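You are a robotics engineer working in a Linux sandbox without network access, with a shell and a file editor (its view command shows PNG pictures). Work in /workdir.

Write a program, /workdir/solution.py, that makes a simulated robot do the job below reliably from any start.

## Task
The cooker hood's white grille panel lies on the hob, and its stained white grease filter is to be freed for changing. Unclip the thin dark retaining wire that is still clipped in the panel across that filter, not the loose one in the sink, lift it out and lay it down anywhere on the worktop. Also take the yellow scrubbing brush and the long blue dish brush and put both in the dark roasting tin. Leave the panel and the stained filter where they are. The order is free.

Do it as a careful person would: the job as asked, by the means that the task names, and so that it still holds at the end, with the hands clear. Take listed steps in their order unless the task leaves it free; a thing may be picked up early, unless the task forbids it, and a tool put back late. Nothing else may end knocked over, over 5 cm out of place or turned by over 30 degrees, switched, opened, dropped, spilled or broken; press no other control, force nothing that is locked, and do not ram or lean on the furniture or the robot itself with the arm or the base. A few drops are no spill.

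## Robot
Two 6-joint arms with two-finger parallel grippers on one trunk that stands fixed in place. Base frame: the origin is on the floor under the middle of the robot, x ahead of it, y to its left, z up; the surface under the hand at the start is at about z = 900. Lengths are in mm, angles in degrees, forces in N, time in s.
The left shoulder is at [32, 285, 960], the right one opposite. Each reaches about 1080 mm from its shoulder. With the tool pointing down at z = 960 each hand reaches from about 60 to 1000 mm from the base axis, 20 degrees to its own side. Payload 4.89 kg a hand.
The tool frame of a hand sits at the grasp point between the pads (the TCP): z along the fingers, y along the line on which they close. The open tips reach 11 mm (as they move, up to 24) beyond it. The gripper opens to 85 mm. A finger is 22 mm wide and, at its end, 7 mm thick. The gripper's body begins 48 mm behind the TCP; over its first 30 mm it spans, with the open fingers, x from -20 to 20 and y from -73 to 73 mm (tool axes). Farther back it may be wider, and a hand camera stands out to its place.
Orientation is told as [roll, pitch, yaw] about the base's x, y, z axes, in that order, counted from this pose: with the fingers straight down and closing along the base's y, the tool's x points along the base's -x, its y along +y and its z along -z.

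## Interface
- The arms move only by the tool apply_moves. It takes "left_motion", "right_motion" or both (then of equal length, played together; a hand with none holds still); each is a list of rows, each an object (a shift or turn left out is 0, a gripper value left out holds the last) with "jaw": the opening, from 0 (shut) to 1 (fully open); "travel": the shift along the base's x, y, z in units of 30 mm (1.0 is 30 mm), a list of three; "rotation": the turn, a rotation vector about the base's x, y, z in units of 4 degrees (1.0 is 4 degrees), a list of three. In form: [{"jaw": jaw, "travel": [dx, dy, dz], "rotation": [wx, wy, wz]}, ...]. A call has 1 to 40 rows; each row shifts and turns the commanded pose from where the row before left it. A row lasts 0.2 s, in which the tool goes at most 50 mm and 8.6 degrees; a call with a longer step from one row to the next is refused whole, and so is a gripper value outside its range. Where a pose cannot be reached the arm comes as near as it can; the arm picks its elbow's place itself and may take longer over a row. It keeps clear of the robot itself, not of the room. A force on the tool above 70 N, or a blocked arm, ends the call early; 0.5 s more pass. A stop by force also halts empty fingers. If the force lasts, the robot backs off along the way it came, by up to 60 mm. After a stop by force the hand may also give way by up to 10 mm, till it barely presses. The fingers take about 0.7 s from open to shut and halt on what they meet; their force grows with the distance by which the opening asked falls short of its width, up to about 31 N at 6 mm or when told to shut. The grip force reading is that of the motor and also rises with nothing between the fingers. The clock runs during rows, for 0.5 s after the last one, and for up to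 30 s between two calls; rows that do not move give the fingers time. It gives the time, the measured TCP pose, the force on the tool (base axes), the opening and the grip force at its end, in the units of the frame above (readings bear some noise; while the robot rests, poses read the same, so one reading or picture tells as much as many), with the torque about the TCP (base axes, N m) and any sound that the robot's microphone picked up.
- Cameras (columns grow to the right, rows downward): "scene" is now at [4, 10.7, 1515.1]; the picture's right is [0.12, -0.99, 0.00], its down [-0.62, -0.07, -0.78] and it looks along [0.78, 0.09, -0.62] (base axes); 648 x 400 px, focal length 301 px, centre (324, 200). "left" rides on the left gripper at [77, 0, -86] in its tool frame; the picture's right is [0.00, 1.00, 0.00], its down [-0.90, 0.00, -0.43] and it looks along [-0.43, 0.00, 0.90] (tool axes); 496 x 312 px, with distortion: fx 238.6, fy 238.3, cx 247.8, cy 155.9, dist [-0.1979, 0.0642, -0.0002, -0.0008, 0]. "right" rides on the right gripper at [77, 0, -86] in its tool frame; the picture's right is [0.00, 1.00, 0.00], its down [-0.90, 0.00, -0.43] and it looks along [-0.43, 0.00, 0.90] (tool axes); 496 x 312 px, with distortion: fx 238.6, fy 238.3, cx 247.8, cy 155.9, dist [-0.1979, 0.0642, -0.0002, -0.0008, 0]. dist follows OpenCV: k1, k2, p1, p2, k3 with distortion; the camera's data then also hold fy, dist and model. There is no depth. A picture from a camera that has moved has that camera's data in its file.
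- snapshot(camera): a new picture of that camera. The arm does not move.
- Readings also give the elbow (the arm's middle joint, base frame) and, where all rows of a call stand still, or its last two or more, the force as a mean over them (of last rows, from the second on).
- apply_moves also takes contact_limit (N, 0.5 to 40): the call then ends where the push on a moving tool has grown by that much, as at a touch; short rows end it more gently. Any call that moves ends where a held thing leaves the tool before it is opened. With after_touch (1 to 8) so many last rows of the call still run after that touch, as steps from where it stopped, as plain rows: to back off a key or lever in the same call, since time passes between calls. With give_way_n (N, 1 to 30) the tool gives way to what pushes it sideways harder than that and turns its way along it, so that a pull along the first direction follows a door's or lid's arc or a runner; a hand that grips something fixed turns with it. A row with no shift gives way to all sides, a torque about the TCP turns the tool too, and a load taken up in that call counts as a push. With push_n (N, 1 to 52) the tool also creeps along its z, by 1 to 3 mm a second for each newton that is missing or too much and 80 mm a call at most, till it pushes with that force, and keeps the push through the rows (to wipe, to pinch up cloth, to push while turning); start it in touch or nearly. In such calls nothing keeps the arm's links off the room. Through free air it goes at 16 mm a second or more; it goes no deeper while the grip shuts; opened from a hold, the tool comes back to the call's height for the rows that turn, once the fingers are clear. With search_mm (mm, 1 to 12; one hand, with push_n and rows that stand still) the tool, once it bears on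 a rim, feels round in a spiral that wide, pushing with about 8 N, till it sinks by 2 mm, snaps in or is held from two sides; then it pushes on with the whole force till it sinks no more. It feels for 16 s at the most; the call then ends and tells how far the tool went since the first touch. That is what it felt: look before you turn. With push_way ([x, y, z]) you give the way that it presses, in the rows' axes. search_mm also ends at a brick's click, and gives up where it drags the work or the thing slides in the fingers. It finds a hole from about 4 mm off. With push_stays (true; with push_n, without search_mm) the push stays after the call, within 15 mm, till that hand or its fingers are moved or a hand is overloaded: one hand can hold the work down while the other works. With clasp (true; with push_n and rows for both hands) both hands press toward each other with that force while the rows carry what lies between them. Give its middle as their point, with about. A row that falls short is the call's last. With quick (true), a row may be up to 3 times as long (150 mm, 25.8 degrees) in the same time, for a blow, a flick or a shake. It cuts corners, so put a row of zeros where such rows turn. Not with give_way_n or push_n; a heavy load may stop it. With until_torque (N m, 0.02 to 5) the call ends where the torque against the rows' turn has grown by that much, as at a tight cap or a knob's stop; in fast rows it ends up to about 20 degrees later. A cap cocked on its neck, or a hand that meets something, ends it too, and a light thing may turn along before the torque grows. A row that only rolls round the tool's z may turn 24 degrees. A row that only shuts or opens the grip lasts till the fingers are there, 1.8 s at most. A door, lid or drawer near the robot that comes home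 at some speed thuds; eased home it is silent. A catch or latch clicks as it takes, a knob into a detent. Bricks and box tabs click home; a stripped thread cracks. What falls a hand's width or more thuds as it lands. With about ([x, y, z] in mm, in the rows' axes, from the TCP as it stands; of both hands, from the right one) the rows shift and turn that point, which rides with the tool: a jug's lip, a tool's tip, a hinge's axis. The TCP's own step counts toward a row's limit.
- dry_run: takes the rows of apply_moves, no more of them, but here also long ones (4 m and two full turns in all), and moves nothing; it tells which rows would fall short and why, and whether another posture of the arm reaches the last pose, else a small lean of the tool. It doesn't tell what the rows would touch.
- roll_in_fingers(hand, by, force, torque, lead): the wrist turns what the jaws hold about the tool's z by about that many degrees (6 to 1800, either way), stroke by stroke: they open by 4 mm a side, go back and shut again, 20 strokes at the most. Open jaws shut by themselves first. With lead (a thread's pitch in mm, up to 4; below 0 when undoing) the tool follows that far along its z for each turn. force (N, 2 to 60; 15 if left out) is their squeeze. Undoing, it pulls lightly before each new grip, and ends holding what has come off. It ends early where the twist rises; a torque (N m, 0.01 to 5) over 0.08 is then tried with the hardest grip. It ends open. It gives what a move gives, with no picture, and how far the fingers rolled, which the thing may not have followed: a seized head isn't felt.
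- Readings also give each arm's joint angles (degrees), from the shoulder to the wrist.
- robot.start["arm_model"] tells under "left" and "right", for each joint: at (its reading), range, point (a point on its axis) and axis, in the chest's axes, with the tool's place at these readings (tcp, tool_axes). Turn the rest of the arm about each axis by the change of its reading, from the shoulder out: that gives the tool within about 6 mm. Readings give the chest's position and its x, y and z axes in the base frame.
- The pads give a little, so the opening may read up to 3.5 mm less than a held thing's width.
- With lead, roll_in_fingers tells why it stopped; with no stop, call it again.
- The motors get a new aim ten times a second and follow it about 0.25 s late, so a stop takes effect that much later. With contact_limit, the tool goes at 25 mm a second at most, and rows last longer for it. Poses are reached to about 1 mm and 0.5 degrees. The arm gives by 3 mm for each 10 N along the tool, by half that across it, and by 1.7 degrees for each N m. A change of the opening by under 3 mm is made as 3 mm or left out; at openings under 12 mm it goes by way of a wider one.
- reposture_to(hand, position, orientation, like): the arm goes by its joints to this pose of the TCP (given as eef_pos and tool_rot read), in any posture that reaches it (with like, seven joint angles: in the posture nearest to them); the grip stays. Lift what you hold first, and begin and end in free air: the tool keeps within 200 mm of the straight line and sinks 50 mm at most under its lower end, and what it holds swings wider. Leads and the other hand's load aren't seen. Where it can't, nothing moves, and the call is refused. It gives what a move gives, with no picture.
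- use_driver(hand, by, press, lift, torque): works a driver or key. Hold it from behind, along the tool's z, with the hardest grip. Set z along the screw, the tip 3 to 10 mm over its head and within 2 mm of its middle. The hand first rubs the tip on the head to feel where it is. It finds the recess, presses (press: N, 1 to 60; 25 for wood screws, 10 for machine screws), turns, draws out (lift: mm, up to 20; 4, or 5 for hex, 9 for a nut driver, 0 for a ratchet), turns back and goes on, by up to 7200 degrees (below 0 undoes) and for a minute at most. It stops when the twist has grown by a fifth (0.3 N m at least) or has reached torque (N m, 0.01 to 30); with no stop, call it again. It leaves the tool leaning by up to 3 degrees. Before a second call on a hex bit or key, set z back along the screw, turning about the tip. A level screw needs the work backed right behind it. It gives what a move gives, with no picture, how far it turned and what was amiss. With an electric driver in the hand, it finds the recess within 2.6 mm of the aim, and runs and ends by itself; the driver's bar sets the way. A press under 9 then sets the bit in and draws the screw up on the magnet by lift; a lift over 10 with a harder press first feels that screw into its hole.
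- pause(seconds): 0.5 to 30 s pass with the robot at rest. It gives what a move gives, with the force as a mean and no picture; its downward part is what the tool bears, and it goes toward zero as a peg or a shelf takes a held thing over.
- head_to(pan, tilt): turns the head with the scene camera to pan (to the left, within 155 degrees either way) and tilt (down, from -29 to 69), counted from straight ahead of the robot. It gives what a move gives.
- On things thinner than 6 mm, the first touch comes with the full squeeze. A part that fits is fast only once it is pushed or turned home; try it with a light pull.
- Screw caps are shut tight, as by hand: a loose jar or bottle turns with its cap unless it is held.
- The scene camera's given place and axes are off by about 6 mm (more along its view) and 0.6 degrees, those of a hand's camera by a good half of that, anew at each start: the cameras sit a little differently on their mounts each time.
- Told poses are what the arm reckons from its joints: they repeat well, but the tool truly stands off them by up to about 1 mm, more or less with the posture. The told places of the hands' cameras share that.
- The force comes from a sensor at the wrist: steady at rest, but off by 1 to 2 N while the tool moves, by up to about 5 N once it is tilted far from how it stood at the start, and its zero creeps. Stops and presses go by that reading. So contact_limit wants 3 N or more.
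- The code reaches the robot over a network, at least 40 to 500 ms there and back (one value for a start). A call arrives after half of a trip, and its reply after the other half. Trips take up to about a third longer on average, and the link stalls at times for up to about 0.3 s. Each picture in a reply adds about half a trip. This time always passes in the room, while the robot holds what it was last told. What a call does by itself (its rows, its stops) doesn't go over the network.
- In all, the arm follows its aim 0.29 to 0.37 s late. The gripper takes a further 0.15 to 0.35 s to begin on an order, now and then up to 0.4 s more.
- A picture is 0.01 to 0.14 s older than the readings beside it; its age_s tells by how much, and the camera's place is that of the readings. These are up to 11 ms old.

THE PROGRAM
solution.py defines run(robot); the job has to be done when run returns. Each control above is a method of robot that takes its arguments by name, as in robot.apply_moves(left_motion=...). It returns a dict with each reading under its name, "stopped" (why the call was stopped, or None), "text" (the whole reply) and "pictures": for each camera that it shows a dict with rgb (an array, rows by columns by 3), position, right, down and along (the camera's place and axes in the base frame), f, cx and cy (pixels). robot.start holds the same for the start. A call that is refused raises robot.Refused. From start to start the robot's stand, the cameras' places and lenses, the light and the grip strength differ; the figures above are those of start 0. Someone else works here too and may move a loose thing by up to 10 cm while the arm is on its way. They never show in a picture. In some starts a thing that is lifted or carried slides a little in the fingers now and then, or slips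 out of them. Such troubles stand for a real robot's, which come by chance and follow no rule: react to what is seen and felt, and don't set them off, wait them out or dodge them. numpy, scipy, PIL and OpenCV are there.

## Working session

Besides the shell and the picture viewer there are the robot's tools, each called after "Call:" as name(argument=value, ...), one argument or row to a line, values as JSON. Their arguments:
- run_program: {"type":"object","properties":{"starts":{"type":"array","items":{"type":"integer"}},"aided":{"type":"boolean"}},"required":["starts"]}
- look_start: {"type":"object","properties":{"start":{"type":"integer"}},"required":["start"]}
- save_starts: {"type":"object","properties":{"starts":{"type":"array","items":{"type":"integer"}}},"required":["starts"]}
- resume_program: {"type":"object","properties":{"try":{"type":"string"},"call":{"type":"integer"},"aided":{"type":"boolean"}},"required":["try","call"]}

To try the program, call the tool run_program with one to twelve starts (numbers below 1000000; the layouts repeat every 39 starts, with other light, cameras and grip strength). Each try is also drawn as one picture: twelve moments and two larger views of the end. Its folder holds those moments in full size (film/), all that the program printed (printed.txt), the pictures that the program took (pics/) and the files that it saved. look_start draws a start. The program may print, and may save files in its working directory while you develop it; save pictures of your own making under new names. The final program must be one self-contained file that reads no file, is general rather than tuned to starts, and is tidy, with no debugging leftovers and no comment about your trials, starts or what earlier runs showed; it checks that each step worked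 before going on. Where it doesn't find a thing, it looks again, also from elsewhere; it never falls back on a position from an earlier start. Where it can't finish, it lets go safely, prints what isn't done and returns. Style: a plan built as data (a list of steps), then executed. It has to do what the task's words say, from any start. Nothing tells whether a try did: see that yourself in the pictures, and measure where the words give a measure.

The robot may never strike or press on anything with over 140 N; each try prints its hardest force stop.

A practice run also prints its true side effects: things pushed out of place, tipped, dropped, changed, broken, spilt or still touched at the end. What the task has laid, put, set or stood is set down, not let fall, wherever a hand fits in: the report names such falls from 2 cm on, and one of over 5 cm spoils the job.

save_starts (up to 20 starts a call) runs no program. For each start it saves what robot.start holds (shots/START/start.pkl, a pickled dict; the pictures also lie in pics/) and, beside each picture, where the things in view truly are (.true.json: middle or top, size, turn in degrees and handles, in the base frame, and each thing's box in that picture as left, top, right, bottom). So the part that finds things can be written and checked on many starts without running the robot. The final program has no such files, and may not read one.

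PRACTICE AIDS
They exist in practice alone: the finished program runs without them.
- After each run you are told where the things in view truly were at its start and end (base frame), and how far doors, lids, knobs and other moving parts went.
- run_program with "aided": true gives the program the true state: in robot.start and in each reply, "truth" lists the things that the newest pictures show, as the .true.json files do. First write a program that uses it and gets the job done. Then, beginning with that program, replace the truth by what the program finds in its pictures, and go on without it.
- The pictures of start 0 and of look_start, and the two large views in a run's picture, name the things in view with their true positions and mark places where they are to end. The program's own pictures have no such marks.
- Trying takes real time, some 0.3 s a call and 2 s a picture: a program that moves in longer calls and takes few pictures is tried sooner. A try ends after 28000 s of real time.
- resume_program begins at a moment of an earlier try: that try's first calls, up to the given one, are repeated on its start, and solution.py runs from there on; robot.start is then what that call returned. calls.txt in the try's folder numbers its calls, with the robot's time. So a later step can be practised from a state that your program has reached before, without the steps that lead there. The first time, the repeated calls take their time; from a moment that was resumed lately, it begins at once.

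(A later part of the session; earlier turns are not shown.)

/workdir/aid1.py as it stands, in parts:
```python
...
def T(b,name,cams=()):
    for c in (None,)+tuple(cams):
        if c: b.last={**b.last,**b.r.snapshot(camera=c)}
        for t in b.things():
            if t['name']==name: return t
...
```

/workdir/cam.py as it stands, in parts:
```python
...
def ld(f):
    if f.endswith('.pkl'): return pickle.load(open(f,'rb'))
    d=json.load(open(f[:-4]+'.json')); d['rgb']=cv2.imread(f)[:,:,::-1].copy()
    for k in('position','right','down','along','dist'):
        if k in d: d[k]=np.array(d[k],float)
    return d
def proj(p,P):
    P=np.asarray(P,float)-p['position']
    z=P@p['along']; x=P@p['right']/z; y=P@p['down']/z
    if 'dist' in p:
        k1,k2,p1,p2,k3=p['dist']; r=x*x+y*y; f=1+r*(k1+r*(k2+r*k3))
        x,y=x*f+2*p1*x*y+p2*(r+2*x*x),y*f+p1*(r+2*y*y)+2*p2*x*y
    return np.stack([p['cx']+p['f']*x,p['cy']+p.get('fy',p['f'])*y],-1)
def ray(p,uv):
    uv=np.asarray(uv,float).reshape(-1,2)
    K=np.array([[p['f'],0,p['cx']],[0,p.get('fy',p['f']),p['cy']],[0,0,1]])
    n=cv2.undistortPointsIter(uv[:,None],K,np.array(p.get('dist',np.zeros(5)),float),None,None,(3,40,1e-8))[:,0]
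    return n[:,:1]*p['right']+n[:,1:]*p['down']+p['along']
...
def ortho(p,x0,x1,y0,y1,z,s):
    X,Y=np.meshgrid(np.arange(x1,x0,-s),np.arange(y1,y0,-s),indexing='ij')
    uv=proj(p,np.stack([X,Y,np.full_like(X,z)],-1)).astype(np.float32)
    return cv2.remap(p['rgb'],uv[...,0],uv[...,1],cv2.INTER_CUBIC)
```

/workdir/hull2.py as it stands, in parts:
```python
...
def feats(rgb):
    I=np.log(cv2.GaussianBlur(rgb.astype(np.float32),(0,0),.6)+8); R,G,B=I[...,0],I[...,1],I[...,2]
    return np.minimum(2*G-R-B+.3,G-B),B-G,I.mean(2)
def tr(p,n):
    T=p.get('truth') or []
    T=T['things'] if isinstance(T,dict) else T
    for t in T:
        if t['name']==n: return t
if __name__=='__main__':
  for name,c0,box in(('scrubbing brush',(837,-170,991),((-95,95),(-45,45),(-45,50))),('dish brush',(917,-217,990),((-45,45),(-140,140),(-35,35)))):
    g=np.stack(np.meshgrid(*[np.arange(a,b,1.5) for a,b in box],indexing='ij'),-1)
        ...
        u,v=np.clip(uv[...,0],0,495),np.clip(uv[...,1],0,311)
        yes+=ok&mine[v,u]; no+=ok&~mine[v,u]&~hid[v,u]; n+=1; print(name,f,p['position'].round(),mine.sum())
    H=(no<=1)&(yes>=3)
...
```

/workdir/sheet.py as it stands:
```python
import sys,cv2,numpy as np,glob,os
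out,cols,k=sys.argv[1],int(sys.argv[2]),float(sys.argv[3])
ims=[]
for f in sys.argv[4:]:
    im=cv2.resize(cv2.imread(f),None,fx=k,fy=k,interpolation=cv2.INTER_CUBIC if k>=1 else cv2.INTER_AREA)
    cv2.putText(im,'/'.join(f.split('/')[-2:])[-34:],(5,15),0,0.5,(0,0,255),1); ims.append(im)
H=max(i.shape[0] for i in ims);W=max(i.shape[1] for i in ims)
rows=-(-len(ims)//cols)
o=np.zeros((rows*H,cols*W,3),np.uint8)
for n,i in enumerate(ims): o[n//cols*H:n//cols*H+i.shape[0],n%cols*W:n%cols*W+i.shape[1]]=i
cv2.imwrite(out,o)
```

View /workdir/v/a.png

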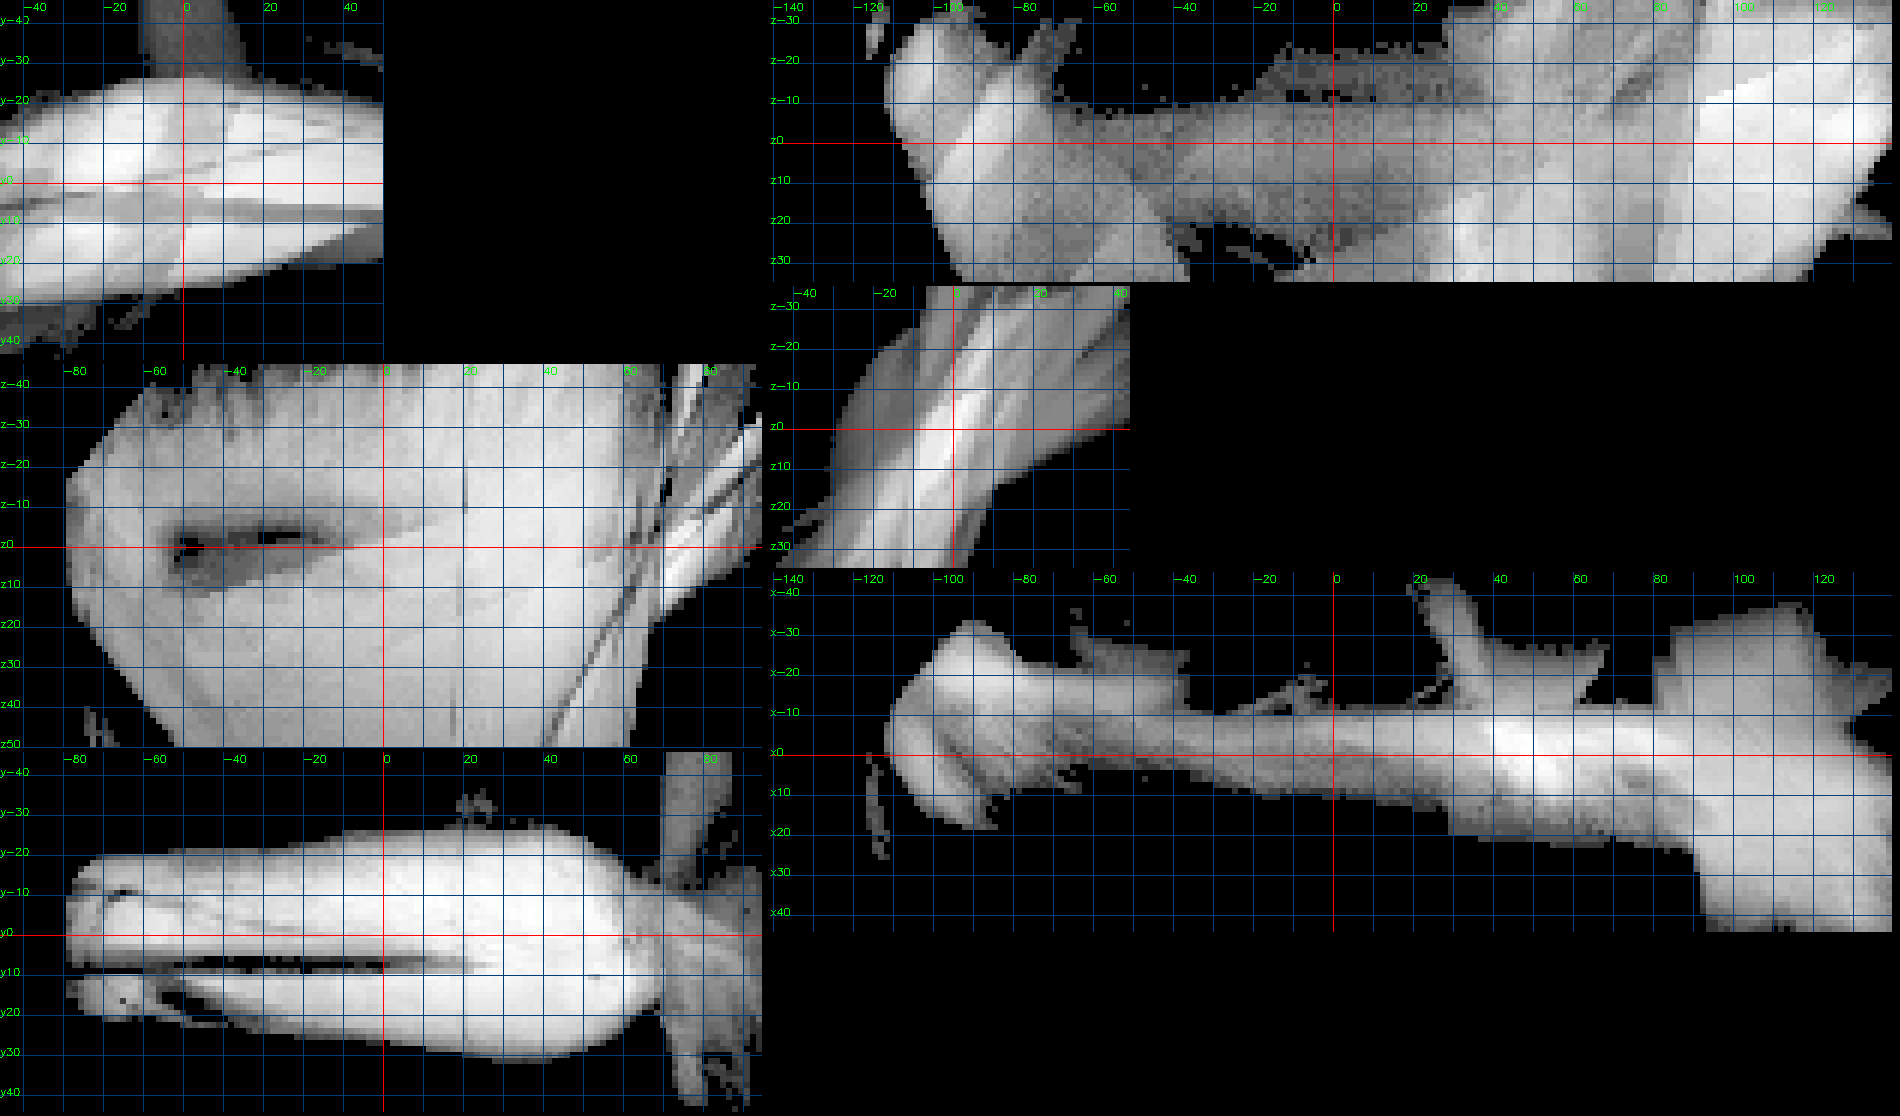

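```bash
cd /workdir; python3 sheet.py v/a.png 3 1.2 runs/008_start0/s_0[1-6]_right.png runs/008_start0/s_08_left.png runs/010_start0/s_13_right.png runs/010_start0/s_19_right.png
```

```text
(no output)
```

View /workdir/v/a.png

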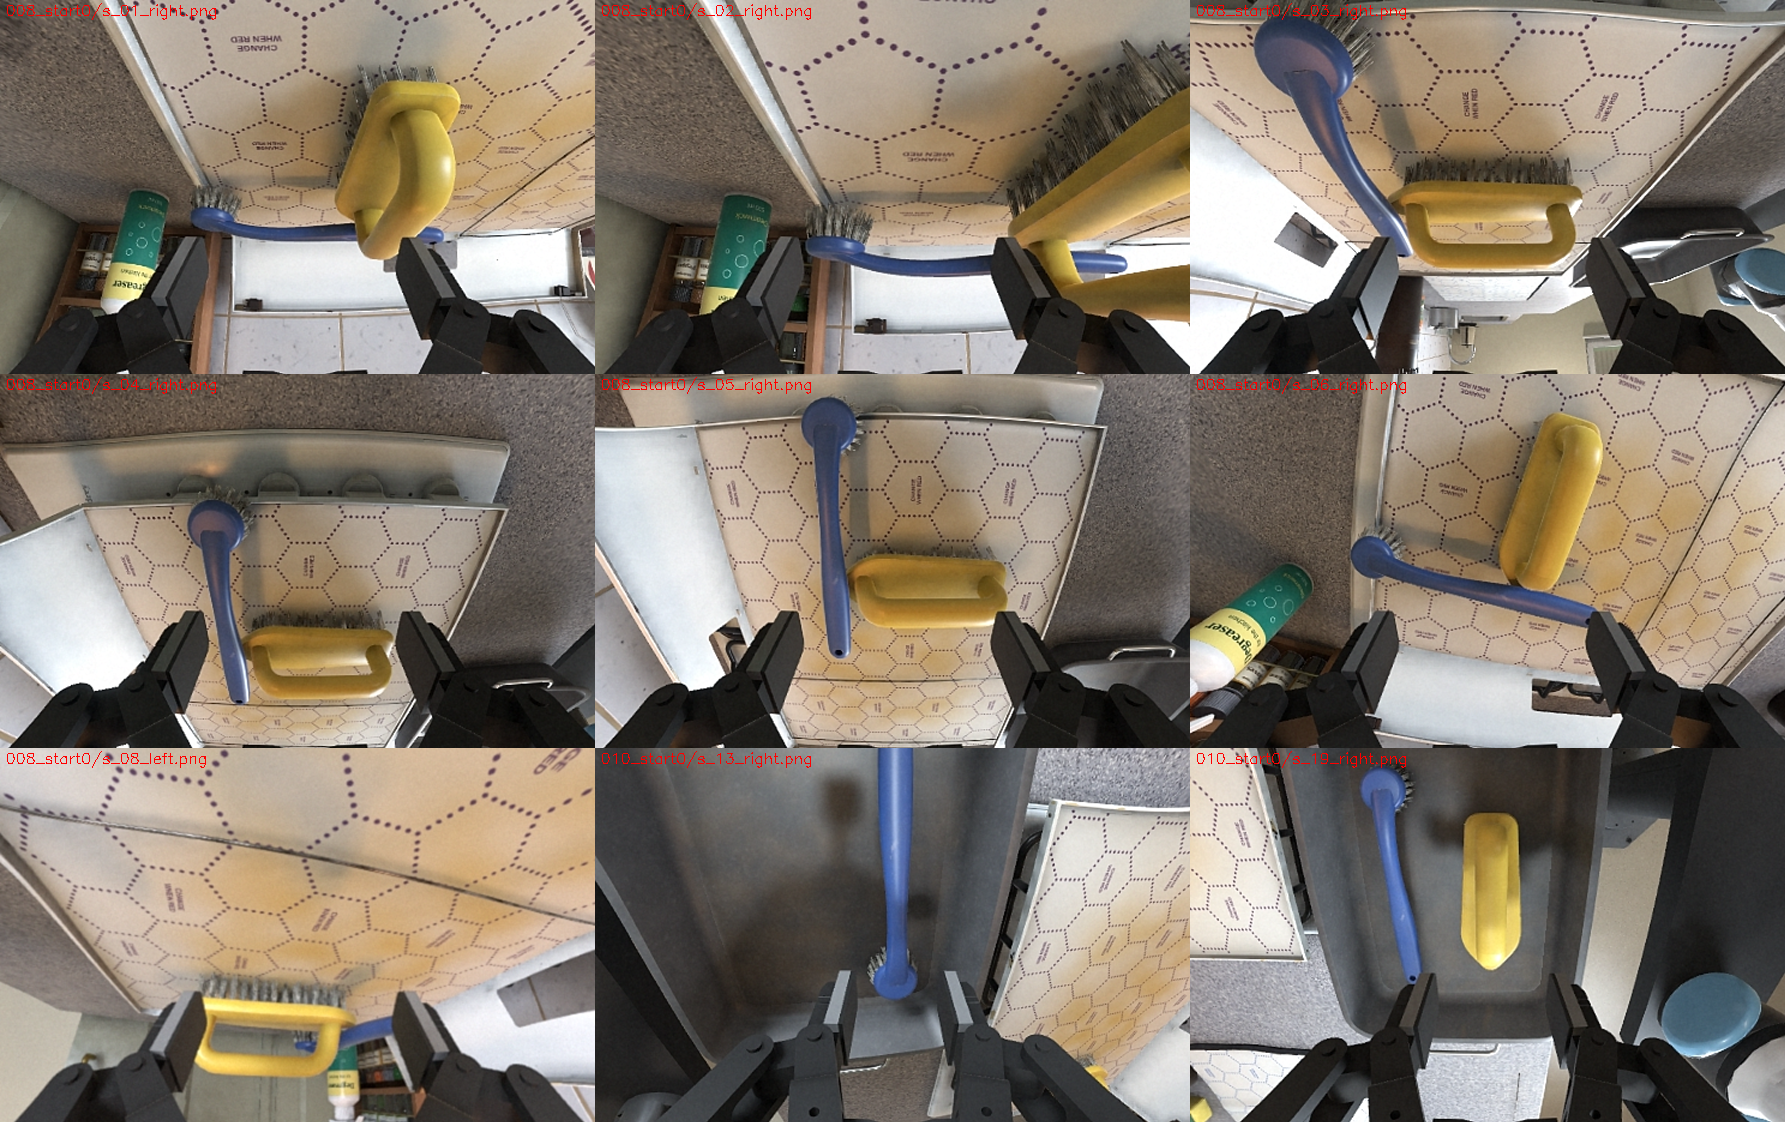

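```bash
cd /workdir; cat > shape.py <<'E'
import glob,cv2,numpy as np,sys
from cam import *
from hull2 import feats,tr
from scipy.optimize import least_squares
from scipy.spatial.transform import Rotation as Rot
def chain(k,step=5):
    k=np.array(k,float); out=[]
    for a,b in zip(k,k[1:]):
        n=max(1,int(round(np.linalg.norm(chain.base(a,b))/step))); out+=[a+(b-a)*i/n for i in range(n)]
    return np.array(out+[k[-1]])
def rib(knots,ns,cols):
    k=np.array(knots,float); out=[]
    for a,b,n in zip(k,k[1:],ns): out+=[a+(b-a)*i/n for i in range(n)]
    o=np.array(out+[k[-1]])
    return np.vstack([np.c_[o[:,0],o[:,1]*s,o[:,2],o[:,3]] for s in cols])
def dish(q):
    hx,hz,hR,hr=q[:4]; a=np.linspace(0,2*np.pi,18,endpoint=False)
    head=np.vstack([np.c_[hx+hR*np.cos(a),hR*np.sin(a),hz+0*a,hr+0*a],[[hx,0,hz,hr]]])
    xs=[-88,-60,-30,10,50,85,q[4]]; k=np.c_[xs,np.abs(q[5:12]),q[12:19],q[19:26]]
    return np.vstack([head,rib(k,[6,6,8,8,7,7],(-1,1))])
qd=np.r_[-100,5,16,5,118,[2,1,2,3,4,4,2],[10,12,12,8,2,-4,-10],[6,6,6,7,7,7,6]]
def scrub(q):
    x0,x1,pz,pr=q[:4]; xs=[x0,x0+5,-30,10,35,55,x1]
    plate=rib(np.c_[xs,np.r_[q[4:10],0],[pz]*7,[pr]*7],[1,7,7,5,4,5],(-1,-.5,0,.5,1))
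    a0,a1,b0,b1,hz,hw,hr,zz,pw,ppr=q[10:20]
    k=[[a0,pw,pz+5,ppr],[a0,pw,zz,ppr],[a1,hw,hz,hr],[b1,hw,hz,hr],[b0,pw,zz,ppr],[b0,pw,pz+5,ppr]]
    return np.vstack([plate,rib(k,[5,4,16,4,5],(-1,1))])
qs=np.r_[-73,74,-10,7,[12,15,19,23,22,14],-62,-48,48,35,33,4,9,18,3,8]
def edge(mine,hid,n=150):
    cs,_=cv2.findContours(mine.astype(np.uint8),cv2.RETR_EXTERNAL,cv2.CHAIN_APPROX_NONE)
    P=np.vstack([c[:,0] for c in cs if cv2.contourArea(c)>150]+[np.zeros((0,2),int)])
    P=P[~hid[P[:,1],P[:,0]]]; return P[::max(1,len(P)//n)]
for name,f,q0 in(('scrubbing brush',scrub,qs),('dish brush',dish,qd)):
    V=[]
    for fn in sorted(glob.glob('runs/00[78]*/s_*right.pkl')+glob.glob('runs/010_start0/s_*right.pkl')):
        p=ld(fn); t=tr(p,name)
        if not t: continue
        c=np.array(t['centre'],float)
        init=np.abs(c-((837,-170,991) if f is scrub else (917,-217,990))).max()<1.5
        if not init and not(c[2]<950 and ('s_19' in fn or 's_13' in fn)): continue
        y,b,l=feats(p['rgb']); mine,other=(y>.62,b>.2) if name[0]=='s' else (b>.14,y>.62)
        hid=cv2.dilate((((l<np.log(50))&~mine&(np.arange(312)[:,None]>180))|other).astype(np.uint8),np.ones((7,7)))>0
        hid[:2]=hid[-2:]=hid[:,:2]=hid[:,-2:]=True
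        mine=cv2.resize(mine.astype(np.uint8),None,fx=1,fy=1)>0
        P=edge(mine,hid)
        if len(P)<40: continue
        r=ray(p,P); r/=np.linalg.norm(r,axis=1)[:,None]
        keep=np.linalg.norm(np.cross(c-p['position'],r),axis=1)<140
        if keep.sum()<40: continue
        R=Rot.from_euler('z',t['yaw']+(0 if f is scrub else 180),degrees=True)*Rot.from_euler('y',-t['tilt'],degrees=True)
        V.append((p,r[keep],c,R.as_matrix(),init,fn,P[keep]))
    def res(x,split=False):
        S=f(x[:-18]); e=x[-18:]; out=[]
        for p,r,c,R,init,fn,P in V:
            A=np.c_[p['right'],p['down'],p['along']]
            o=p['position']+A@e[:3]; rr=r@Rot.from_rotvec(A@e[3:6]/100).as_matrix().T
            d=e[6:12] if init else e[12:18]
            C=S[:,:3]@(R@Rot.from_rotvec(d[3:]/100).as_matrix()).T+c+d[:3]-o
            al=rr@C.T; D=np.sqrt(np.maximum((C*C).sum(1)-al**2,0))-S[:,3]
            out.append(D.min(1)+.5*np.linalg.norm(c-o)/239)
        if split: return out
        return np.concatenate(out+[(x[:-18]-q0)*.15,e*[.3,.3,.3,2,2,2,1,1,1,.2,1,1,1,1,1,.2,.5,.5]])
    x=np.r_[q0,np.zeros(18)]
    for sc in(4,1): x=least_squares(res,x,loss='cauchy',f_scale=sc,max_nfev=30,diff_step=None,x_scale=1).x
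    np.set_printoptions(precision=1,suppress=True,linewidth=160); print(name,x[:-18],x[-18:],sep='\n')
    print([round(float(np.median(np.abs(r))),1) for r in res(x,True)])
E
python3 shape.py
```

```text
scrubbing brush
[-81.6  79.8 -14.5   2.6  14.   20.6  25.9  28.9  30.1  22.5 -69.6 -50.5  52.5  33.5  35.1  10.1   2.5  24.2   4.9   2.9]
[ -3.1  -1.7   1.3  -0.1   0.1   0.7   0.2  -0.3   0.7   3.1  -3.7  -0.9  -2.9   2.8  -0.7 -10.9  -0.9  -2.6]
[0.6, 0.6, 0.5, 0.6, 0.5, 0.7, 0.7, 0.6, 0.5, 0.5, 0.6, 0.6, 0.5, 0.6, 0.8, 0.5, 0.9, 0.6, 0.7, 0.6]
dish brush
[-94.5   3.3  17.4   4.2 121.7   5.9   4.9   2.3   5.1   8.4   8.2   2.8   7.6  14.6  16.4  14.2  11.8  12.   15.6   4.7   4.    5.2   4.3   3.9   4.5   6.9]
[ -1.6  -2.1  -2.2  -0.1  -0.5  -0.2  -2.   -0.8 -10.4  -1.2  15.5   0.4  -3.8  -1.1   0.4 -11.1   9.3   0.5]
[0.5, 0.4, 0.4, 0.3, 0.6, 0.4, 0.4, 0.5, 0.5, 0.5, 0.4, 0.3, 0.4, 0.2, 0.3, 0.6, 1.1]
```

```bash
cd /workdir; python3 - <<'E'
s=open('shape.py').read()
s=s.replace("P=edge(mine,hid)\n","""P=edge(mine,np.zeros_like(hid))
        al=(mine|other|((l<np.log(75))&(np.arange(312)[:,None]>180))|((l<np.log(160))&(np.arange(312)[:,None]>195)&(abs(y-.15)<.2)&(abs(b)<.12)));al=cv2.morphologyEx(al.astype(np.uint8),cv2.MORPH_CLOSE,np.ones((5,5)))
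        cs,_=cv2.findContours(al,cv2.RETR_CCOMP,cv2.CHAIN_APPROX_NONE)
        for cc in cs:
            if cv2.contourArea(cc)<400: cv2.drawContours(al,[cc],0,1,-1)
        p['sdf']=cv2.distanceTransform(al,cv2.DIST_L2,5)-cv2.distanceTransform(1-al,cv2.DIST_L2,5)-(al-.5)
""")
s=s.replace("out.append(D.min(1)+.5*np.linalg.norm(c-o)/239)","""out.append(np.maximum(D.min(1)+.5*np.linalg.norm(c-o)/239,0))
            Cw=C@Rot.from_rotvec(A@e[3:6]/100).as_matrix()+p['position']; uv=proj(p,Cw); ok=(uv>0).all(1)&(uv<(495,311)).all(1)&(C@p['along']>.55*np.linalg.norm(C,axis=1))
            sd=map_coordinates(p['sdf'],uv.T[::-1],order=1,mode='nearest')*(C@p['along'])/239
            out.append(np.maximum(S[:,3]-sd,0)*ok)""")
s=s.replace("import glob","from scipy.ndimage import map_coordinates\nimport glob").replace("np.median(np.abs(r)))","np.mean(np.abs(r)))")
open('shape.py','w').write(s)
E
python3 shape.py
```

```text
scrubbing brush
[-80.7  72.9 -16.1   3.7  14.8  20.3  23.   25.7  27.6  21.5 -72.1 -56.8  48.5  33.6  32.7   6.9   4.6  19.2  -6.7   4.7]
[-2.1 -3.5  0.  -0.2 -0.3 -0.   1.5  0.2  0.1  0.6 -2.  -0.4  2.5  2.7 -5.6 13.5  7.2 -5.2]
[0.3, 0.0, 0.2, 0.2, 0.3, 0.2, 0.3, 0.9, 0.2, 0.1, 0.2, 0.5, 0.2, 1.9, 0.6, 2.8, 0.3, 1.6, 0.2, 1.3, 0.1, 0.5, 0.2, 0.3, 0.1, 0.6, 0.2, 0.8, 0.1, 0.4, 0.3, 1.2, 0.3, 0.1, 0.3, 0.2, 3.1, 0.2, 0.4, 1.3]
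dish brush
[-94.7   2.7  15.6   6.  122.    6.5   4.1   2.3   4.    7.9   6.3   3.    7.9  12.5  13.6  10.5   6.2   6.7   9.5   3.7   4.8   5.4   5.5   4.9   6.3   7.2]
[ -1.5  -1.9  -1.7  -0.   -0.6  -0.3  -2.3  -0.4  -7.1   1.9  13.1   0.   -3.7   0.1   0.4 -10.9  10.1   0.1]
[0.2, 0.0, 0.1, 0.0, 0.1, 0.7, 0.1, 0.3, 0.0, 0.0, 0.1, 0.2, 0.1, 2.3, 0.1, 0.3, 0.1, 1.3, 0.0, 0.6, 0.1, 0.6, 0.1, 0.6, 0.0, 0.4, 0.1, 0.3, 0.1, 0.1, 0.7, 0.0, 1.0, 0.3]
```

```bash
cd /workdir; python3 - <<'E'
from cam import *
import json
ims=[]
for f,o in [('shots/0/pics/000_scene.png',(0,0)),('shots/7/pics/000_scene.png',(50,50)),('shots/14/pics/000_scene.png',(0,50)),('runs/012_start6/pics/092_scene.png',(0,0))]:
    p=ld(f); a=ortho(p,505+o[0]-200,505+o[0]+200,150+o[1]-240,150+o[1]+240,965,1.0)[:,:,::-1].copy()
    for k in range(0,480,20): a[-6:,k]=(0,0,255)
    for k in range(0,400,20): a[k,:6]=(0,0,255)
    ims.append(a)
top=np.hstack(ims); ims=[]
for f,o,z in [('runs/012_start7/s_17_right.png',(50,50),965),('runs/012_start7/s_17_right.png',(50,50),904),('runs/012_start7/s_11_right.png',(50,50),965),('runs/012_start7/s_11_right.png',(50,50),904)]:
    p=ld(f[:-3]+'pkl'); a=ortho(p,505+o[0]-200,505+o[0]+200,150+o[1]-240,150+o[1]+240,z,1.0)[:,:,::-1].copy()
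    a=np.clip(a*1.8,0,255).astype(np.uint8)
    for k in range(0,480,20): a[-6:,k]=(0,0,255)
    for k in range(0,400,20): a[k,:6]=(0,0,255)
    ims.append(a)
cv2.imwrite('v/a.png',np.vstack([top,np.hstack(ims)]))
E
```

```text
(no output)
```

View /workdir/v/a.png

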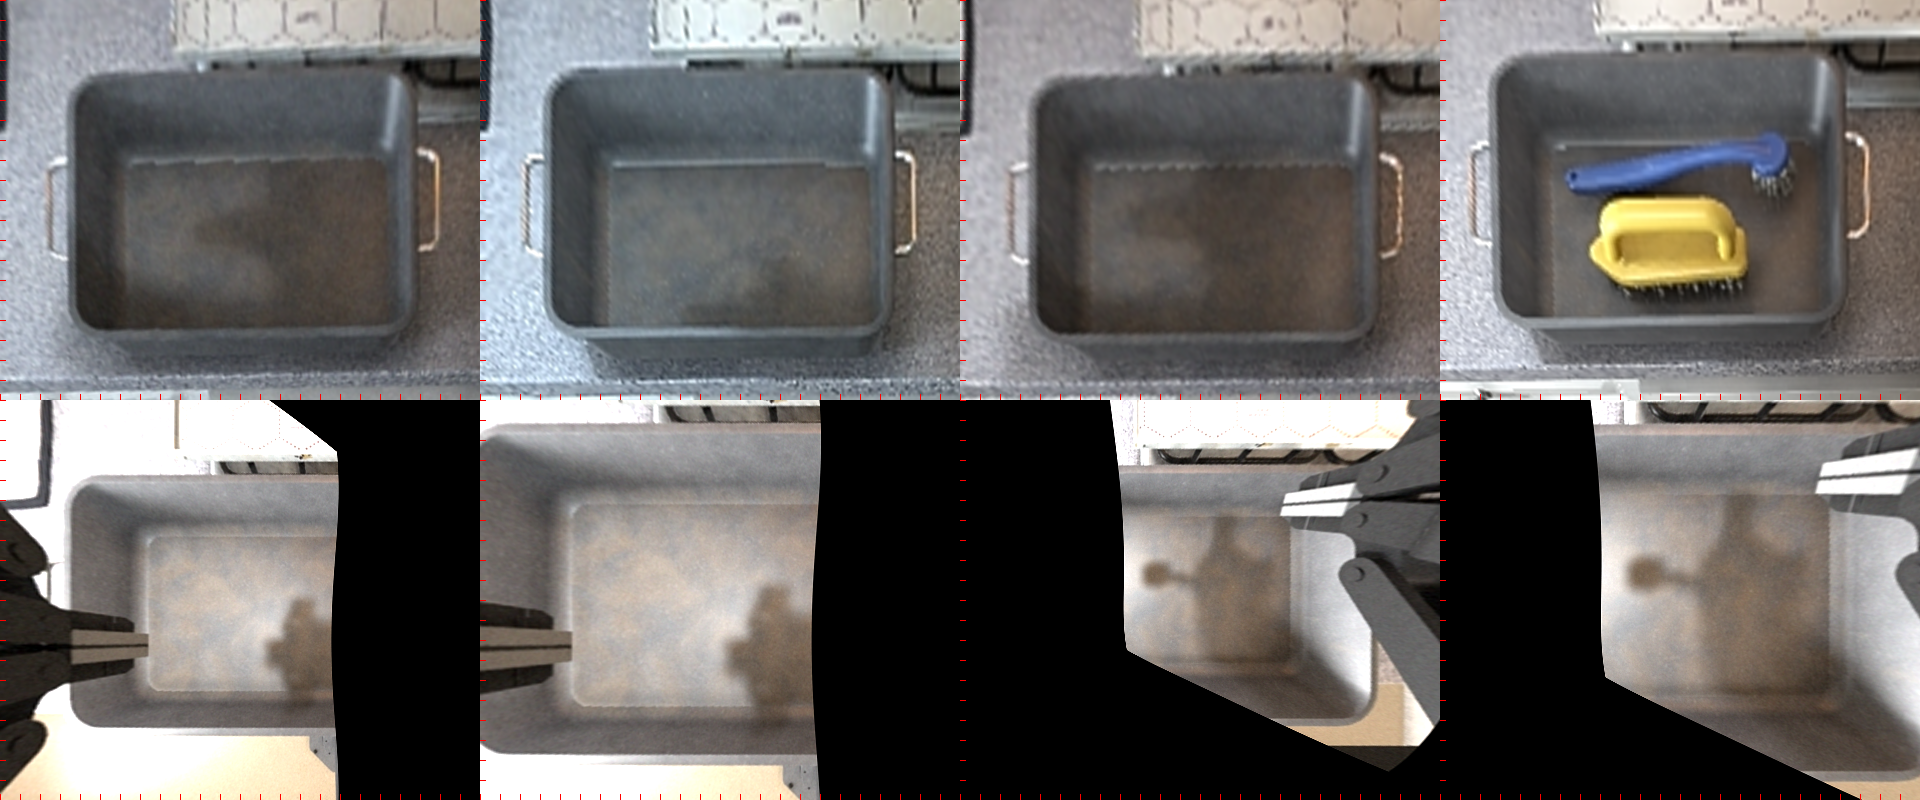

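```bash
mkdir -p /workdir/src; cd /workdir; cat > src/a_geo.py <<'E'
"""Frees the cooker hood's grease filter: both brushes go into the roasting tin, and the
retaining wire is unclipped and laid on the worktop.

Lengths are in mm, angles in degrees, forces in N; places are in the robot's base frame.
"""
from dataclasses import dataclass
from typing import Callable

import cv2
import numpy as np
from scipy.ndimage import map_coordinates
from scipy.optimize import least_squares, minimize
from scipy.spatial.transform import Rotation

WORKTOP = 900.0                     # height of the worktop
HOB_HEIGHT = 50.0                   # what lies on the hob is about so far above the worktop
TIN_RIM = np.array([345.0, 262.0])  # outer length and width of the tin's rim
TIN_FLOOR = np.array([290.0, 200.0])
TIN_HEIGHT = 65.0
WIRE_LENGTH = 378.0                 # the wire is a U: two legs so long ...
WIRE_SPAN = 180.0                   # ... and so far apart

UP = np.array([0.0, 0.0, 1.0])
FINGERS_DOWN = np.diag([-1.0, 1.0, -1.0])
CAMERA_IN_TOOL = np.array([77.0, 0.0, -86.0])
FULL_OPENING = 85.0


class Setback(Exception):
    """A step did not work out; its task is begun again from a fresh look."""


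# ---------------------------------------------------------------- geometry

def unit(vector):
    return vector / np.linalg.norm(vector, axis=-1, keepdims=True)


def turn(axis, angle):
    return Rotation.from_rotvec(np.multiply(axis, angle), degrees=True).as_matrix()


def level(heading):
    """The level direction with this heading."""
    return np.array([np.cos(np.radians(heading)), np.sin(np.radians(heading)), 0.0])


def heading_of(vector):
    return np.degrees(np.arctan2(vector[1], vector[0]))


def angle_between(a, b):
    return np.degrees(np.arccos(np.clip(a @ b, -1, 1)))


def steps(first, last, step):
    return np.arange(first, last + step / 2, step)


@dataclass
class Pose:
    place: np.ndarray
    axes: np.ndarray

    def outward(self, points):
        """From this frame to the base frame."""
        return np.asarray(points) @ self.axes.T + self.place

    def inward(self, points):
        """From the base frame to this frame."""
        return (np.asarray(points) - self.place) @ self.axes

    def shifted(self, by):
        return Pose(self.place + by, self.axes)

    def carried(self, start, end):
        """Where this frame gets to if it rides along from pose start to pose end."""
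        return Pose(end.outward(start.inward(self.place)), end.axes @ start.axes.T @ self.axes)


# ---------------------------------------------------------------- pictures

class View:
    """One picture with the camera that took it."""

    def __init__(self, picture, opening=None):
        self.camera = Pose(np.array(picture["position"], float),
                           np.column_stack([picture[k] for k in ("right", "down", "along")]))
        self.focal = np.array([picture["f"], picture.get("fy", picture["f"])], float)
        self.centre = np.array([picture["cx"], picture["cy"]], float)
        self.distortion = np.array(picture.get("dist", np.zeros(5)), float)
        self.from_hand = opening is not None
        rgb = np.asarray(picture["rgb"], np.float32)
        self.light = np.log(rgb.mean(axis=2) + 8)
        self.colour = np.log(cv2.GaussianBlur(rgb, (0, 0), 0.7) + 8)
        rows, columns = np.indices(self.light.shape)
        self.covered = np.zeros(self.light.shape, bool)
        if self.from_hand:
            aside = np.abs(columns - self.centre[0])
            self.covered = (rows > 168) & (aside > 0.85 * opening - 10) | (rows > 280)

    def pixels(self, points):
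        """Pixel places of points, and which of them the picture shows."""
        local = self.camera.inward(points)
        flat = np.clip(local[..., :2] / np.maximum(local[..., 2:], 1.0), -3, 3)
        square = (flat ** 2).sum(axis=-1, keepdims=True)
        k1, k2, _, _, k3 = self.distortion
        at = flat * (1 + square * (k1 + square * (k2 + square * k3))) * self.focal + self.centre
        inside = np.clip(at, 0, np.array(self.light.shape[::-1]) - 1)
        shown = (local[..., 2] > 1) & (inside == at).all(axis=-1)
        return inside, shown & ~self.covered[inside[..., 1].astype(int), inside[..., 0].astype(int)]

    def sample(self, image, points):
        """Values of an image at the places of points, and which of them are shown."""
        at, shown = self.pixels(points)
        return map_coordinates(image, [at[..., 1], at[..., 0]], order=1), shown

    def rays(self, pixels):
        matrix = np.array([[self.focal[0], 0, self.centre[0]], [0, self.focal[1], self.centre[1]], [0, 0, 1]])
        flat = cv2.undistortPoints(np.reshape(pixels, (-1, 1, 2)).astype(float), matrix, self.distortion)[:, 0]
        return unit(np.column_stack([flat, np.ones(len(flat))]) @ self.camera.axes.T)

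    def on_level(self, pixels, height):
        rays = self.rays(pixels)
        return self.camera.place + rays * (height - self.camera.place[2]) / np.minimum(rays[:, 2:], -1e-3)


def level_grid(xs, ys, height):
    x, y = np.meshgrid(xs, ys, indexing="ij")
    return np.dstack([x, y, np.full(x.shape, height)])


def blur(image, sigma):
    return cv2.GaussianBlur(np.asarray(image, np.float32), (0, 0), sigma)


def peak(score):
    return np.unravel_index(np.argmax(score), score.shape)


def yellow(view):
    red, green, blue = np.moveaxis(view.colour, 2, 0)
    return (np.minimum(2 * green - red - blue + 0.3, green - blue) > 0.65) & (red > green) & (red < green + 0.5)


def blue(view):
    red, green, blue = np.moveaxis(view.colour, 2, 0)
    excess = blue - green
    return (excess > 0.2 + max(np.median(excess), -0.03)) & (green - red < 1.3 * excess) & (blue > np.log(45))


# ---------------------------------------------------------------- the filter, the tin and free worktop

def find_filter(view):
    """The middle of the stained filter: the largest bright, warm-coloured patch at hob height."""
    grid = level_grid(steps(400, 1150, 5), steps(-700, 700, 5), WORKTOP + HOB_HEIGHT)
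    warmth, shown = view.sample(view.colour[..., 0] - view.colour[..., 2], grid)
    light, _ = view.sample(view.light, grid)
    stain = np.clip(warmth - np.median(warmth[shown]), 0, 0.25) * (light > np.median(light[shown]) + 0.1) * shown
    score = cv2.blur(stain, (100, 70), borderType=cv2.BORDER_CONSTANT)
    if score.max() < 0.06:
        return None
    return grid[score > 0.9 * score.max()].mean(axis=0)


def tin_outline(count=64):
    """Points on the outer edge of the rim and their outward normals, in the tin's frame."""
    along, across = np.linspace(-0.4, 0.4, count // 4), np.linspace(-0.37, 0.37, count // 4)
    half = np.full(count // 4, 0.5)
    points = np.vstack([np.column_stack([along, half]), np.column_stack([half, across])]) * TIN_RIM
    normals = np.repeat([[0.0, 1.0], [1.0, 0.0]], count // 4, axis=0)
    return np.vstack([points, -points]), np.vstack([normals, -normals])


def find_tin(view, near=None, reach=140.0):
    """The tin's pose (origin in the middle of its foot, x along its length): a rectangle of edges
    at rim height round a dark, plain inside."""
    cell, margin = 3.0, 240.0
    low, high = (np.array([380.0, -550.0]), np.array([950.0, 650.0])) if near is None else \
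        (near[:2] - reach, near[:2] + reach)
    grid = level_grid(*[steps(a - margin, b + margin, cell) for a, b in zip(low, high)], WORKTOP + TIN_HEIGHT)
    light, shown = view.sample(view.light, grid)
    brushes = cv2.dilate((yellow(view) | blue(view)).astype(np.float32), np.ones((7, 7)))
    shown &= view.sample(brushes, grid)[0] < 0.5
    slope = np.dstack(np.gradient(blur(light, 1.0))) * shown[..., None]
    rough = cv2.blur(np.minimum(np.linalg.norm(slope, axis=2), 0.05), (9, 9))
    dark = np.clip(np.median(light[shown]) - blur(light, 3), -0.3, 0.4) * shown
    inside = 0.6 * dark - 10 * rough
    points, normals = tin_outline()
    filling = level_grid(steps(-120, 120, 60), steps(-80, 80, 53), 0)[..., :2].reshape(-1, 2)
    pad = int(margin / cell)
    best = (-np.inf,)
    for heading in steps(0, 176, 4):
        axes = turn(UP, heading)[:2, :2]
        edges = [blur(np.minimum(np.abs(slope @ axis), 0.08), 1.5) / 0.08 for axis in axes.T]
        layers = [(edges[int(n[1] != 0)], p, len(points)) for p, n in zip(points, normals)]
        layers += [(inside, p, len(filling)) for p in filling]
        score = 0
        for layer, point, count in layers:
            i, j = np.round(axes @ point / cell).astype(int) + pad
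            score = score + layer[i:i + len(layer) - 2 * pad:2, j:j + layer.shape[1] - 2 * pad:2] / count
        if score.max() > best[0]:
            i, j = peak(score)
            best = (score.max(), *grid[pad + 2 * i, pad + 2 * j, :2], heading)

    def mismatch(guess):
        axes = turn(UP, guess[2] / 3)[:2, :2]
        at = ((points @ axes.T + guess[:2] - grid[0, 0, :2]) / cell).T
        found = np.column_stack([map_coordinates(slope[..., k], at, order=1) for k in (0, 1)])
        return -np.tanh(np.abs((found * (normals @ axes.T)).sum(axis=1)) / 0.1).mean()

    start = np.array(best[1:]) * [1, 1, 3]
    x, y, heading = minimize(mismatch, start, method="Nelder-Mead",
                             options={"initial_simplex": np.vstack([start, start + 4 * np.eye(3)]), "xatol": 0.2}).x
    find_tin.score = best[0]
    return Pose(np.array([x, y, WORKTOP]), turn(UP, heading / 3)) if best[0] > 0.2 else None
E
cat > t_tin.py <<'E'
import glob,re,time,sys
exec(open('src/a_geo.py').read())
from cam import ld
np.set_printoptions(precision=0,suppress=True)
O=np.array([[0,0],[50,50],[0,50]])
E=[];F=[]
for f in sorted(glob.glob('shots/*/pics/000_scene.png'))+sorted(glob.glob('runs/01[02]*/pics/*_scene.png')):
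    s=int(re.search(r'(?:shots/|start)(\d+)',f)[1]); v=View(ld(f)); t=time.time()
    T=find_tin(v); c=find_filter(v); t=time.time()-t
    e=np.r_[T.place[:2]-O[s%3]-(505,150),heading_of(T.axes[:,0])-90] if T else np.full(3,999.)
    g=c[:2]-O[s%3]-(860,-50) if c is not None else np.full(2,999.)
    E.append(np.r_[e,find_tin.score*100]);F.append(g)
    if np.abs(e).max()>16 or np.abs(g).max()>50 or find_tin.score<.35: print(f,e,round(find_tin.score,2),g,round(t,1))
for a in(E,F): print(np.percentile(a,[0,10,50,90,100],axis=0))
E
python3 t_tin.py
```

```text
shots/10/pics/000_scene.png [ 4. 16.  0.] 0.72 [8. 9.] 0.2
shots/18/pics/000_scene.png [ 6. -5. -0.] 0.7 [ 16. -60.] 0.2
shots/21/pics/000_scene.png [56. 52. -1.] 0.73 [70. 20.] 0.3
shots/22/pics/000_scene.png [-42.   5.  -1.] 0.74 [-24.  -7.] 0.3
shots/23/pics/000_scene.png [53. -4.  0.] 0.69 [ 61. -27.] 0.2
shots/24/pics/000_scene.png [14. 65.  1.] 0.71 [29. 48.] 0.2
shots/27/pics/000_scene.png [59. 49.  1.] 0.7 [69. 40.] 0.3
shots/28/pics/000_scene.png [-47.   1.   2.] 0.68 [-34.  -7.] 0.3
shots/29/pics/000_scene.png [48.  9. -1.] 0.72 [ 61. -31.] 0.2
shots/30/pics/000_scene.png [ 4. 49. -1.] 0.7 [11. -7.] 0.2
shots/31/pics/000_scene.png [ 1. -7.  3.] 0.69 [  4. -51.] 0.3
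shots/32/pics/000_scene.png [16.  9.  2.] 0.65 [ 29. -19.] 0.2
shots/33/pics/000_scene.png [67. 49. -1.] 0.73 [82. -0.] 0.2
shots/34/pics/000_scene.png [-56.  13.   0.] 0.75 [-53. -18.] 0.3
shots/36/pics/000_scene.png [-10.  55.   1.] 0.74 [-14.  51.] 0.2
shots/37/pics/000_scene.png [-42.   7.   1.] 0.72 [-37. -28.] 0.2
shots/38/pics/000_scene.png [  9. -17.   0.] 0.74 [ 13. -13.] 0.2
shots/6/pics/000_scene.png [16. 12.  1.] 0.66 [ 39. -50.] 0.3
runs/010_start0/pics/084_scene.png [ -53. -345.    1.] 0.77 [14.  0.] 0.2
runs/010_start1/pics/059_scene.png [19. -3.  2.] 0.79 [16. 14.] 0.3
runs/010_start1/pics/096_scene.png [18.  2.  2.] 0.72 [ 41. -24.] 0.2
runs/012_start6/pics/000_scene.png [16. 12.  1.] 0.66 [ 39. -50.] 0.3
runs/012_start6/pics/005_scene.png [23. 14.  3.] 0.68 [46.  0.] 0.3
runs/012_start6/pics/019_scene.png [16. 12.  0.] 0.63 [48.  2.] 0.3
runs/012_start6/pics/042_scene.png [16. 12.  1.] 0.72 [49. 18.] 0.3
runs/012_start6/pics/054_scene.png [17. 12.  1.] 0.8 [42. 16.] 0.3
runs/012_start6/pics/079_scene.png [16. 12.  1.] 0.76 [44. 25.] 0.3
runs/012_start6/pics/092_scene.png [23. 17.  4.] 0.72 [55.  4.] 0.3
runs/012_start7/pics/051_scene.png [-1.  1. -2.] 0.78 [ 6. 54.] 0.3
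[[ -56. -345.   -3.   62.]
 [  -7.   -4.   -1.   67.]
 [   4.    4.    1.   72.]
 [  16.   13.    3.   78.]
 [  67.   65.    4.   83.]]
[[-53. -60.]
 [  1. -26.]
 [ 21.  -7.]
 [ 41.  19.]
 [ 82.  54.]]
```

```bash
cd /workdir; python3 - <<'E'
import json
L=''
for s in range(39):
    T={t['name']:t for t in json.load(open(f'shots/{s}/pics/000_scene.true.json'))['things']}
    L+={(505,150):'A',(555,200):'B',(505,200):'C'}[tuple(int(v) for v in T['roasting tin']['centre'][:2])]
print(L)
E
python3 sheet.py v/a.png 2 1.2 runs/010_start0/pics/084_scene.png runs/012_start6/pics/092_scene.png
```

```text
ABCABCABCABCABCABCABCBCBCBCBCBCBCBCCCCC
```

View /workdir/v/a.png

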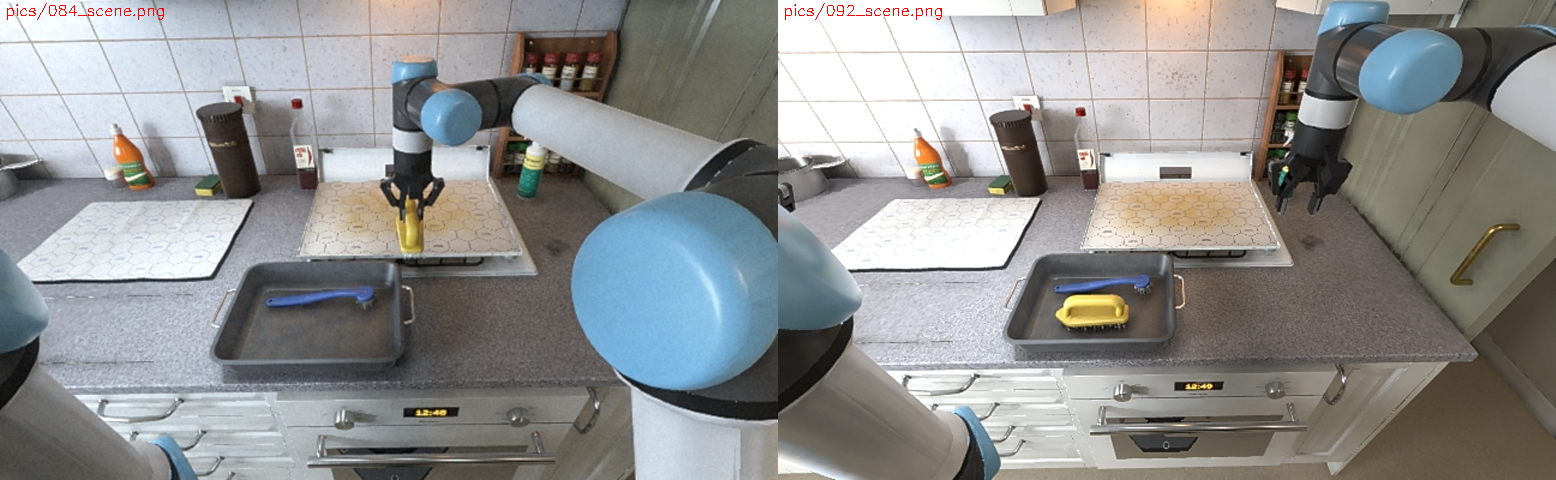

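```bash
cd /workdir; cat > t_tin2.py <<'E'
import glob,re,time,sys
exec(open('src/a_geo.py').read())
from cam import ld
np.set_printoptions(precision=2,suppress=True,linewidth=150)
LAY='ABCABCABCABCABCABCABCBCBCBCBCBCBCBCCCCC'; O={'A':(0,0),'B':(50,50),'C':(0,50)}
def maps(view):
    cell, margin = 3.0, 240.0
    low, high = (np.array([380.0, -550.0]), np.array([950.0, 650.0]))
    grid = level_grid(*[steps(a - margin, b + margin, cell) for a, b in zip(low, high)], WORKTOP + TIN_HEIGHT)
    light, shown = view.sample(view.light, grid)
    brushes = cv2.dilate((yellow(view) | blue(view)).astype(np.float32), np.ones((7, 7)))
    shown &= view.sample(brushes, grid)[0] < 0.5
    slope = np.dstack(np.gradient(blur(light, 1.0))) * shown[..., None]
    rough = cv2.blur(np.minimum(np.linalg.norm(slope, axis=2), 0.03), (9, 9))/.03
    sm=blur(light,1.5)
    dark = np.clip(np.median(light[shown]) - blur(light, 3), -0.3, 0.4) * shown
    points, normals = tin_outline()
    filling = level_grid(steps(-120, 120, 60), steps(-80, 80, 53), 0)[..., :2].reshape(-1, 2)
    pad = int(margin / cell); out=[]
    ridge=blur(np.clip(blur(light,.7)-blur(light,3),0,.2)/.2,1.5)
    for heading in steps(2, 178, 8):
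        axes = turn(UP, heading)[:2, :2]
        def at(layer,point):
            i, j = np.round(axes @ point / cell).astype(int) + pad
            return layer[i:i + len(layer) - 2 * pad:2, j:j + layer.shape[1] - 2 * pad:2]
        edges = [blur(np.minimum(np.abs(slope @ axis), 0.08), 1.5) / 0.08 for axis in axes.T]
        e=np.array([at(edges[int(n[1]!=0)],p) for p,n in zip(points,normals)]).reshape(4,16,*at(sm,points[0]).shape).mean(1)
        c=np.array([np.clip(at(sm,p+14*n)-at(sm,p-20*n),-.2,.3) for p,n in zip(points,normals)]).reshape(4,16,*e.shape[1:]).mean(1)
        h=[np.mean([at(ridge,(s*195,y)) for y in(-36,-18,0,18,36)],0) for s in(-1,1)]
        out.append([e.mean(0),e.min(0),c.mean(0),np.mean([at(dark,p) for p in filling],0),np.mean([at(rough,p) for p in filling],0),np.minimum(*h)])
    return np.array(out,np.float16),grid[pad:-pad:2,pad:-pad:2,:2]
D=[]
for f in sorted(glob.glob('shots/*/pics/000_scene.png'))+sorted(glob.glob('runs/01[02]*/pics/*_scene.png'))[::2]+['runs/010_start0/pics/084_scene.png']:
    s=int(re.search(r'(?:shots/|start)(\d+)',f)[1]); M,g=maps(View(ld(f)))
    near=np.linalg.norm(g-O[LAY[s]]-(505,150),axis=2)<40
    M=np.moveaxis(M,1,-1); D.append((M[10:13][:,near].reshape(-1,6).astype(np.float32),np.vstack([M[:,~near].reshape(-1,6),M[:8][:,near].reshape(-1,6),M[15:][:,near].reshape(-1,6)]).astype(np.float32)))
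for w in ([1,0,0,.6,-.3,0],[1,0,0,.6,-1,0],[1,1,0,.6,-1,0],[1,1,1,.3,-1,0],[1,0,2,0,-1,0],[1,0,2,0,-.5,0],[1,0,1,0.3,-1,1],[1,0,2,0,-1,1],[1,0,2,0,-.5,1],[1,1,2,0,-1,1],[1,0,2,.5,-1,1.5]):
    a=np.array([((t@np.float32(w)).max(),(n@np.float32(w)).max()) for t,n in D]); print(w,'true',np.percentile(a[:,0],[0,50]),'false',np.percentile(a[:,1],[50,100]),'margin',np.percentile(a[:,0]-a[:,1],[0,10,50]))
print(np.median([t[(t@np.float32(w)).argmax()] for t,n in D],0),np.median([n[(n@np.float32(w)).argmax()] for t,n in D],0))
E
python3 t_tin2.py
```

```text
[1, 0, 0, 0.6, -0.3, 0] true [0.66 0.77] false [0.63 0.76] margin [0.03 0.1  0.14]
[1, 0, 0, 0.6, -1, 0] true [0.24 0.35] false [0.24 0.43] margin [-0.04  0.05  0.11]
[1, 1, 0, 0.6, -1, 0] true [0.72 0.99] false [0.63 0.97] margin [0.07 0.17 0.36]
[1, 1, 1, 0.3, -1, 0] true [0.73 1.02] false [0.67 1.05] margin [0.01 0.14 0.35]
[1, 0, 2, 0, -1, 0] true [0.35 0.44] false [0.39 0.66] margin [-0.11 -0.03  0.04]
[1, 0, 2, 0, -0.5, 0] true [0.66 0.74] false [0.7  0.84] margin [-0.09 -0.03  0.05]
[1, 0, 1, 0.3, -1, 1] true [0.43 0.61] false [0.55 0.76] margin [-0.14 -0.06  0.09]
[1, 0, 2, 0, -1, 1] true [0.48 0.66] false [0.61 0.89] margin [-0.13 -0.06  0.05]
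[1, 0, 2, 0, -0.5, 1] true [0.79 0.96] false [0.9  1.17] margin [-0.21 -0.04  0.05]
[1, 1, 2, 0, -1, 1] true [0.94 1.23] false [0.9  1.23] margin [0.04 0.12 0.3 ]
[1, 0, 2, 0.5, -1, 1.5] true [0.71 0.98] false [0.94 1.33] margin [-0.37 -0.13  0.05]
[0.65 0.41 0.15 0.33 0.59 0.31] [0.48 0.21 0.16 0.33 0.58 0.36]
```

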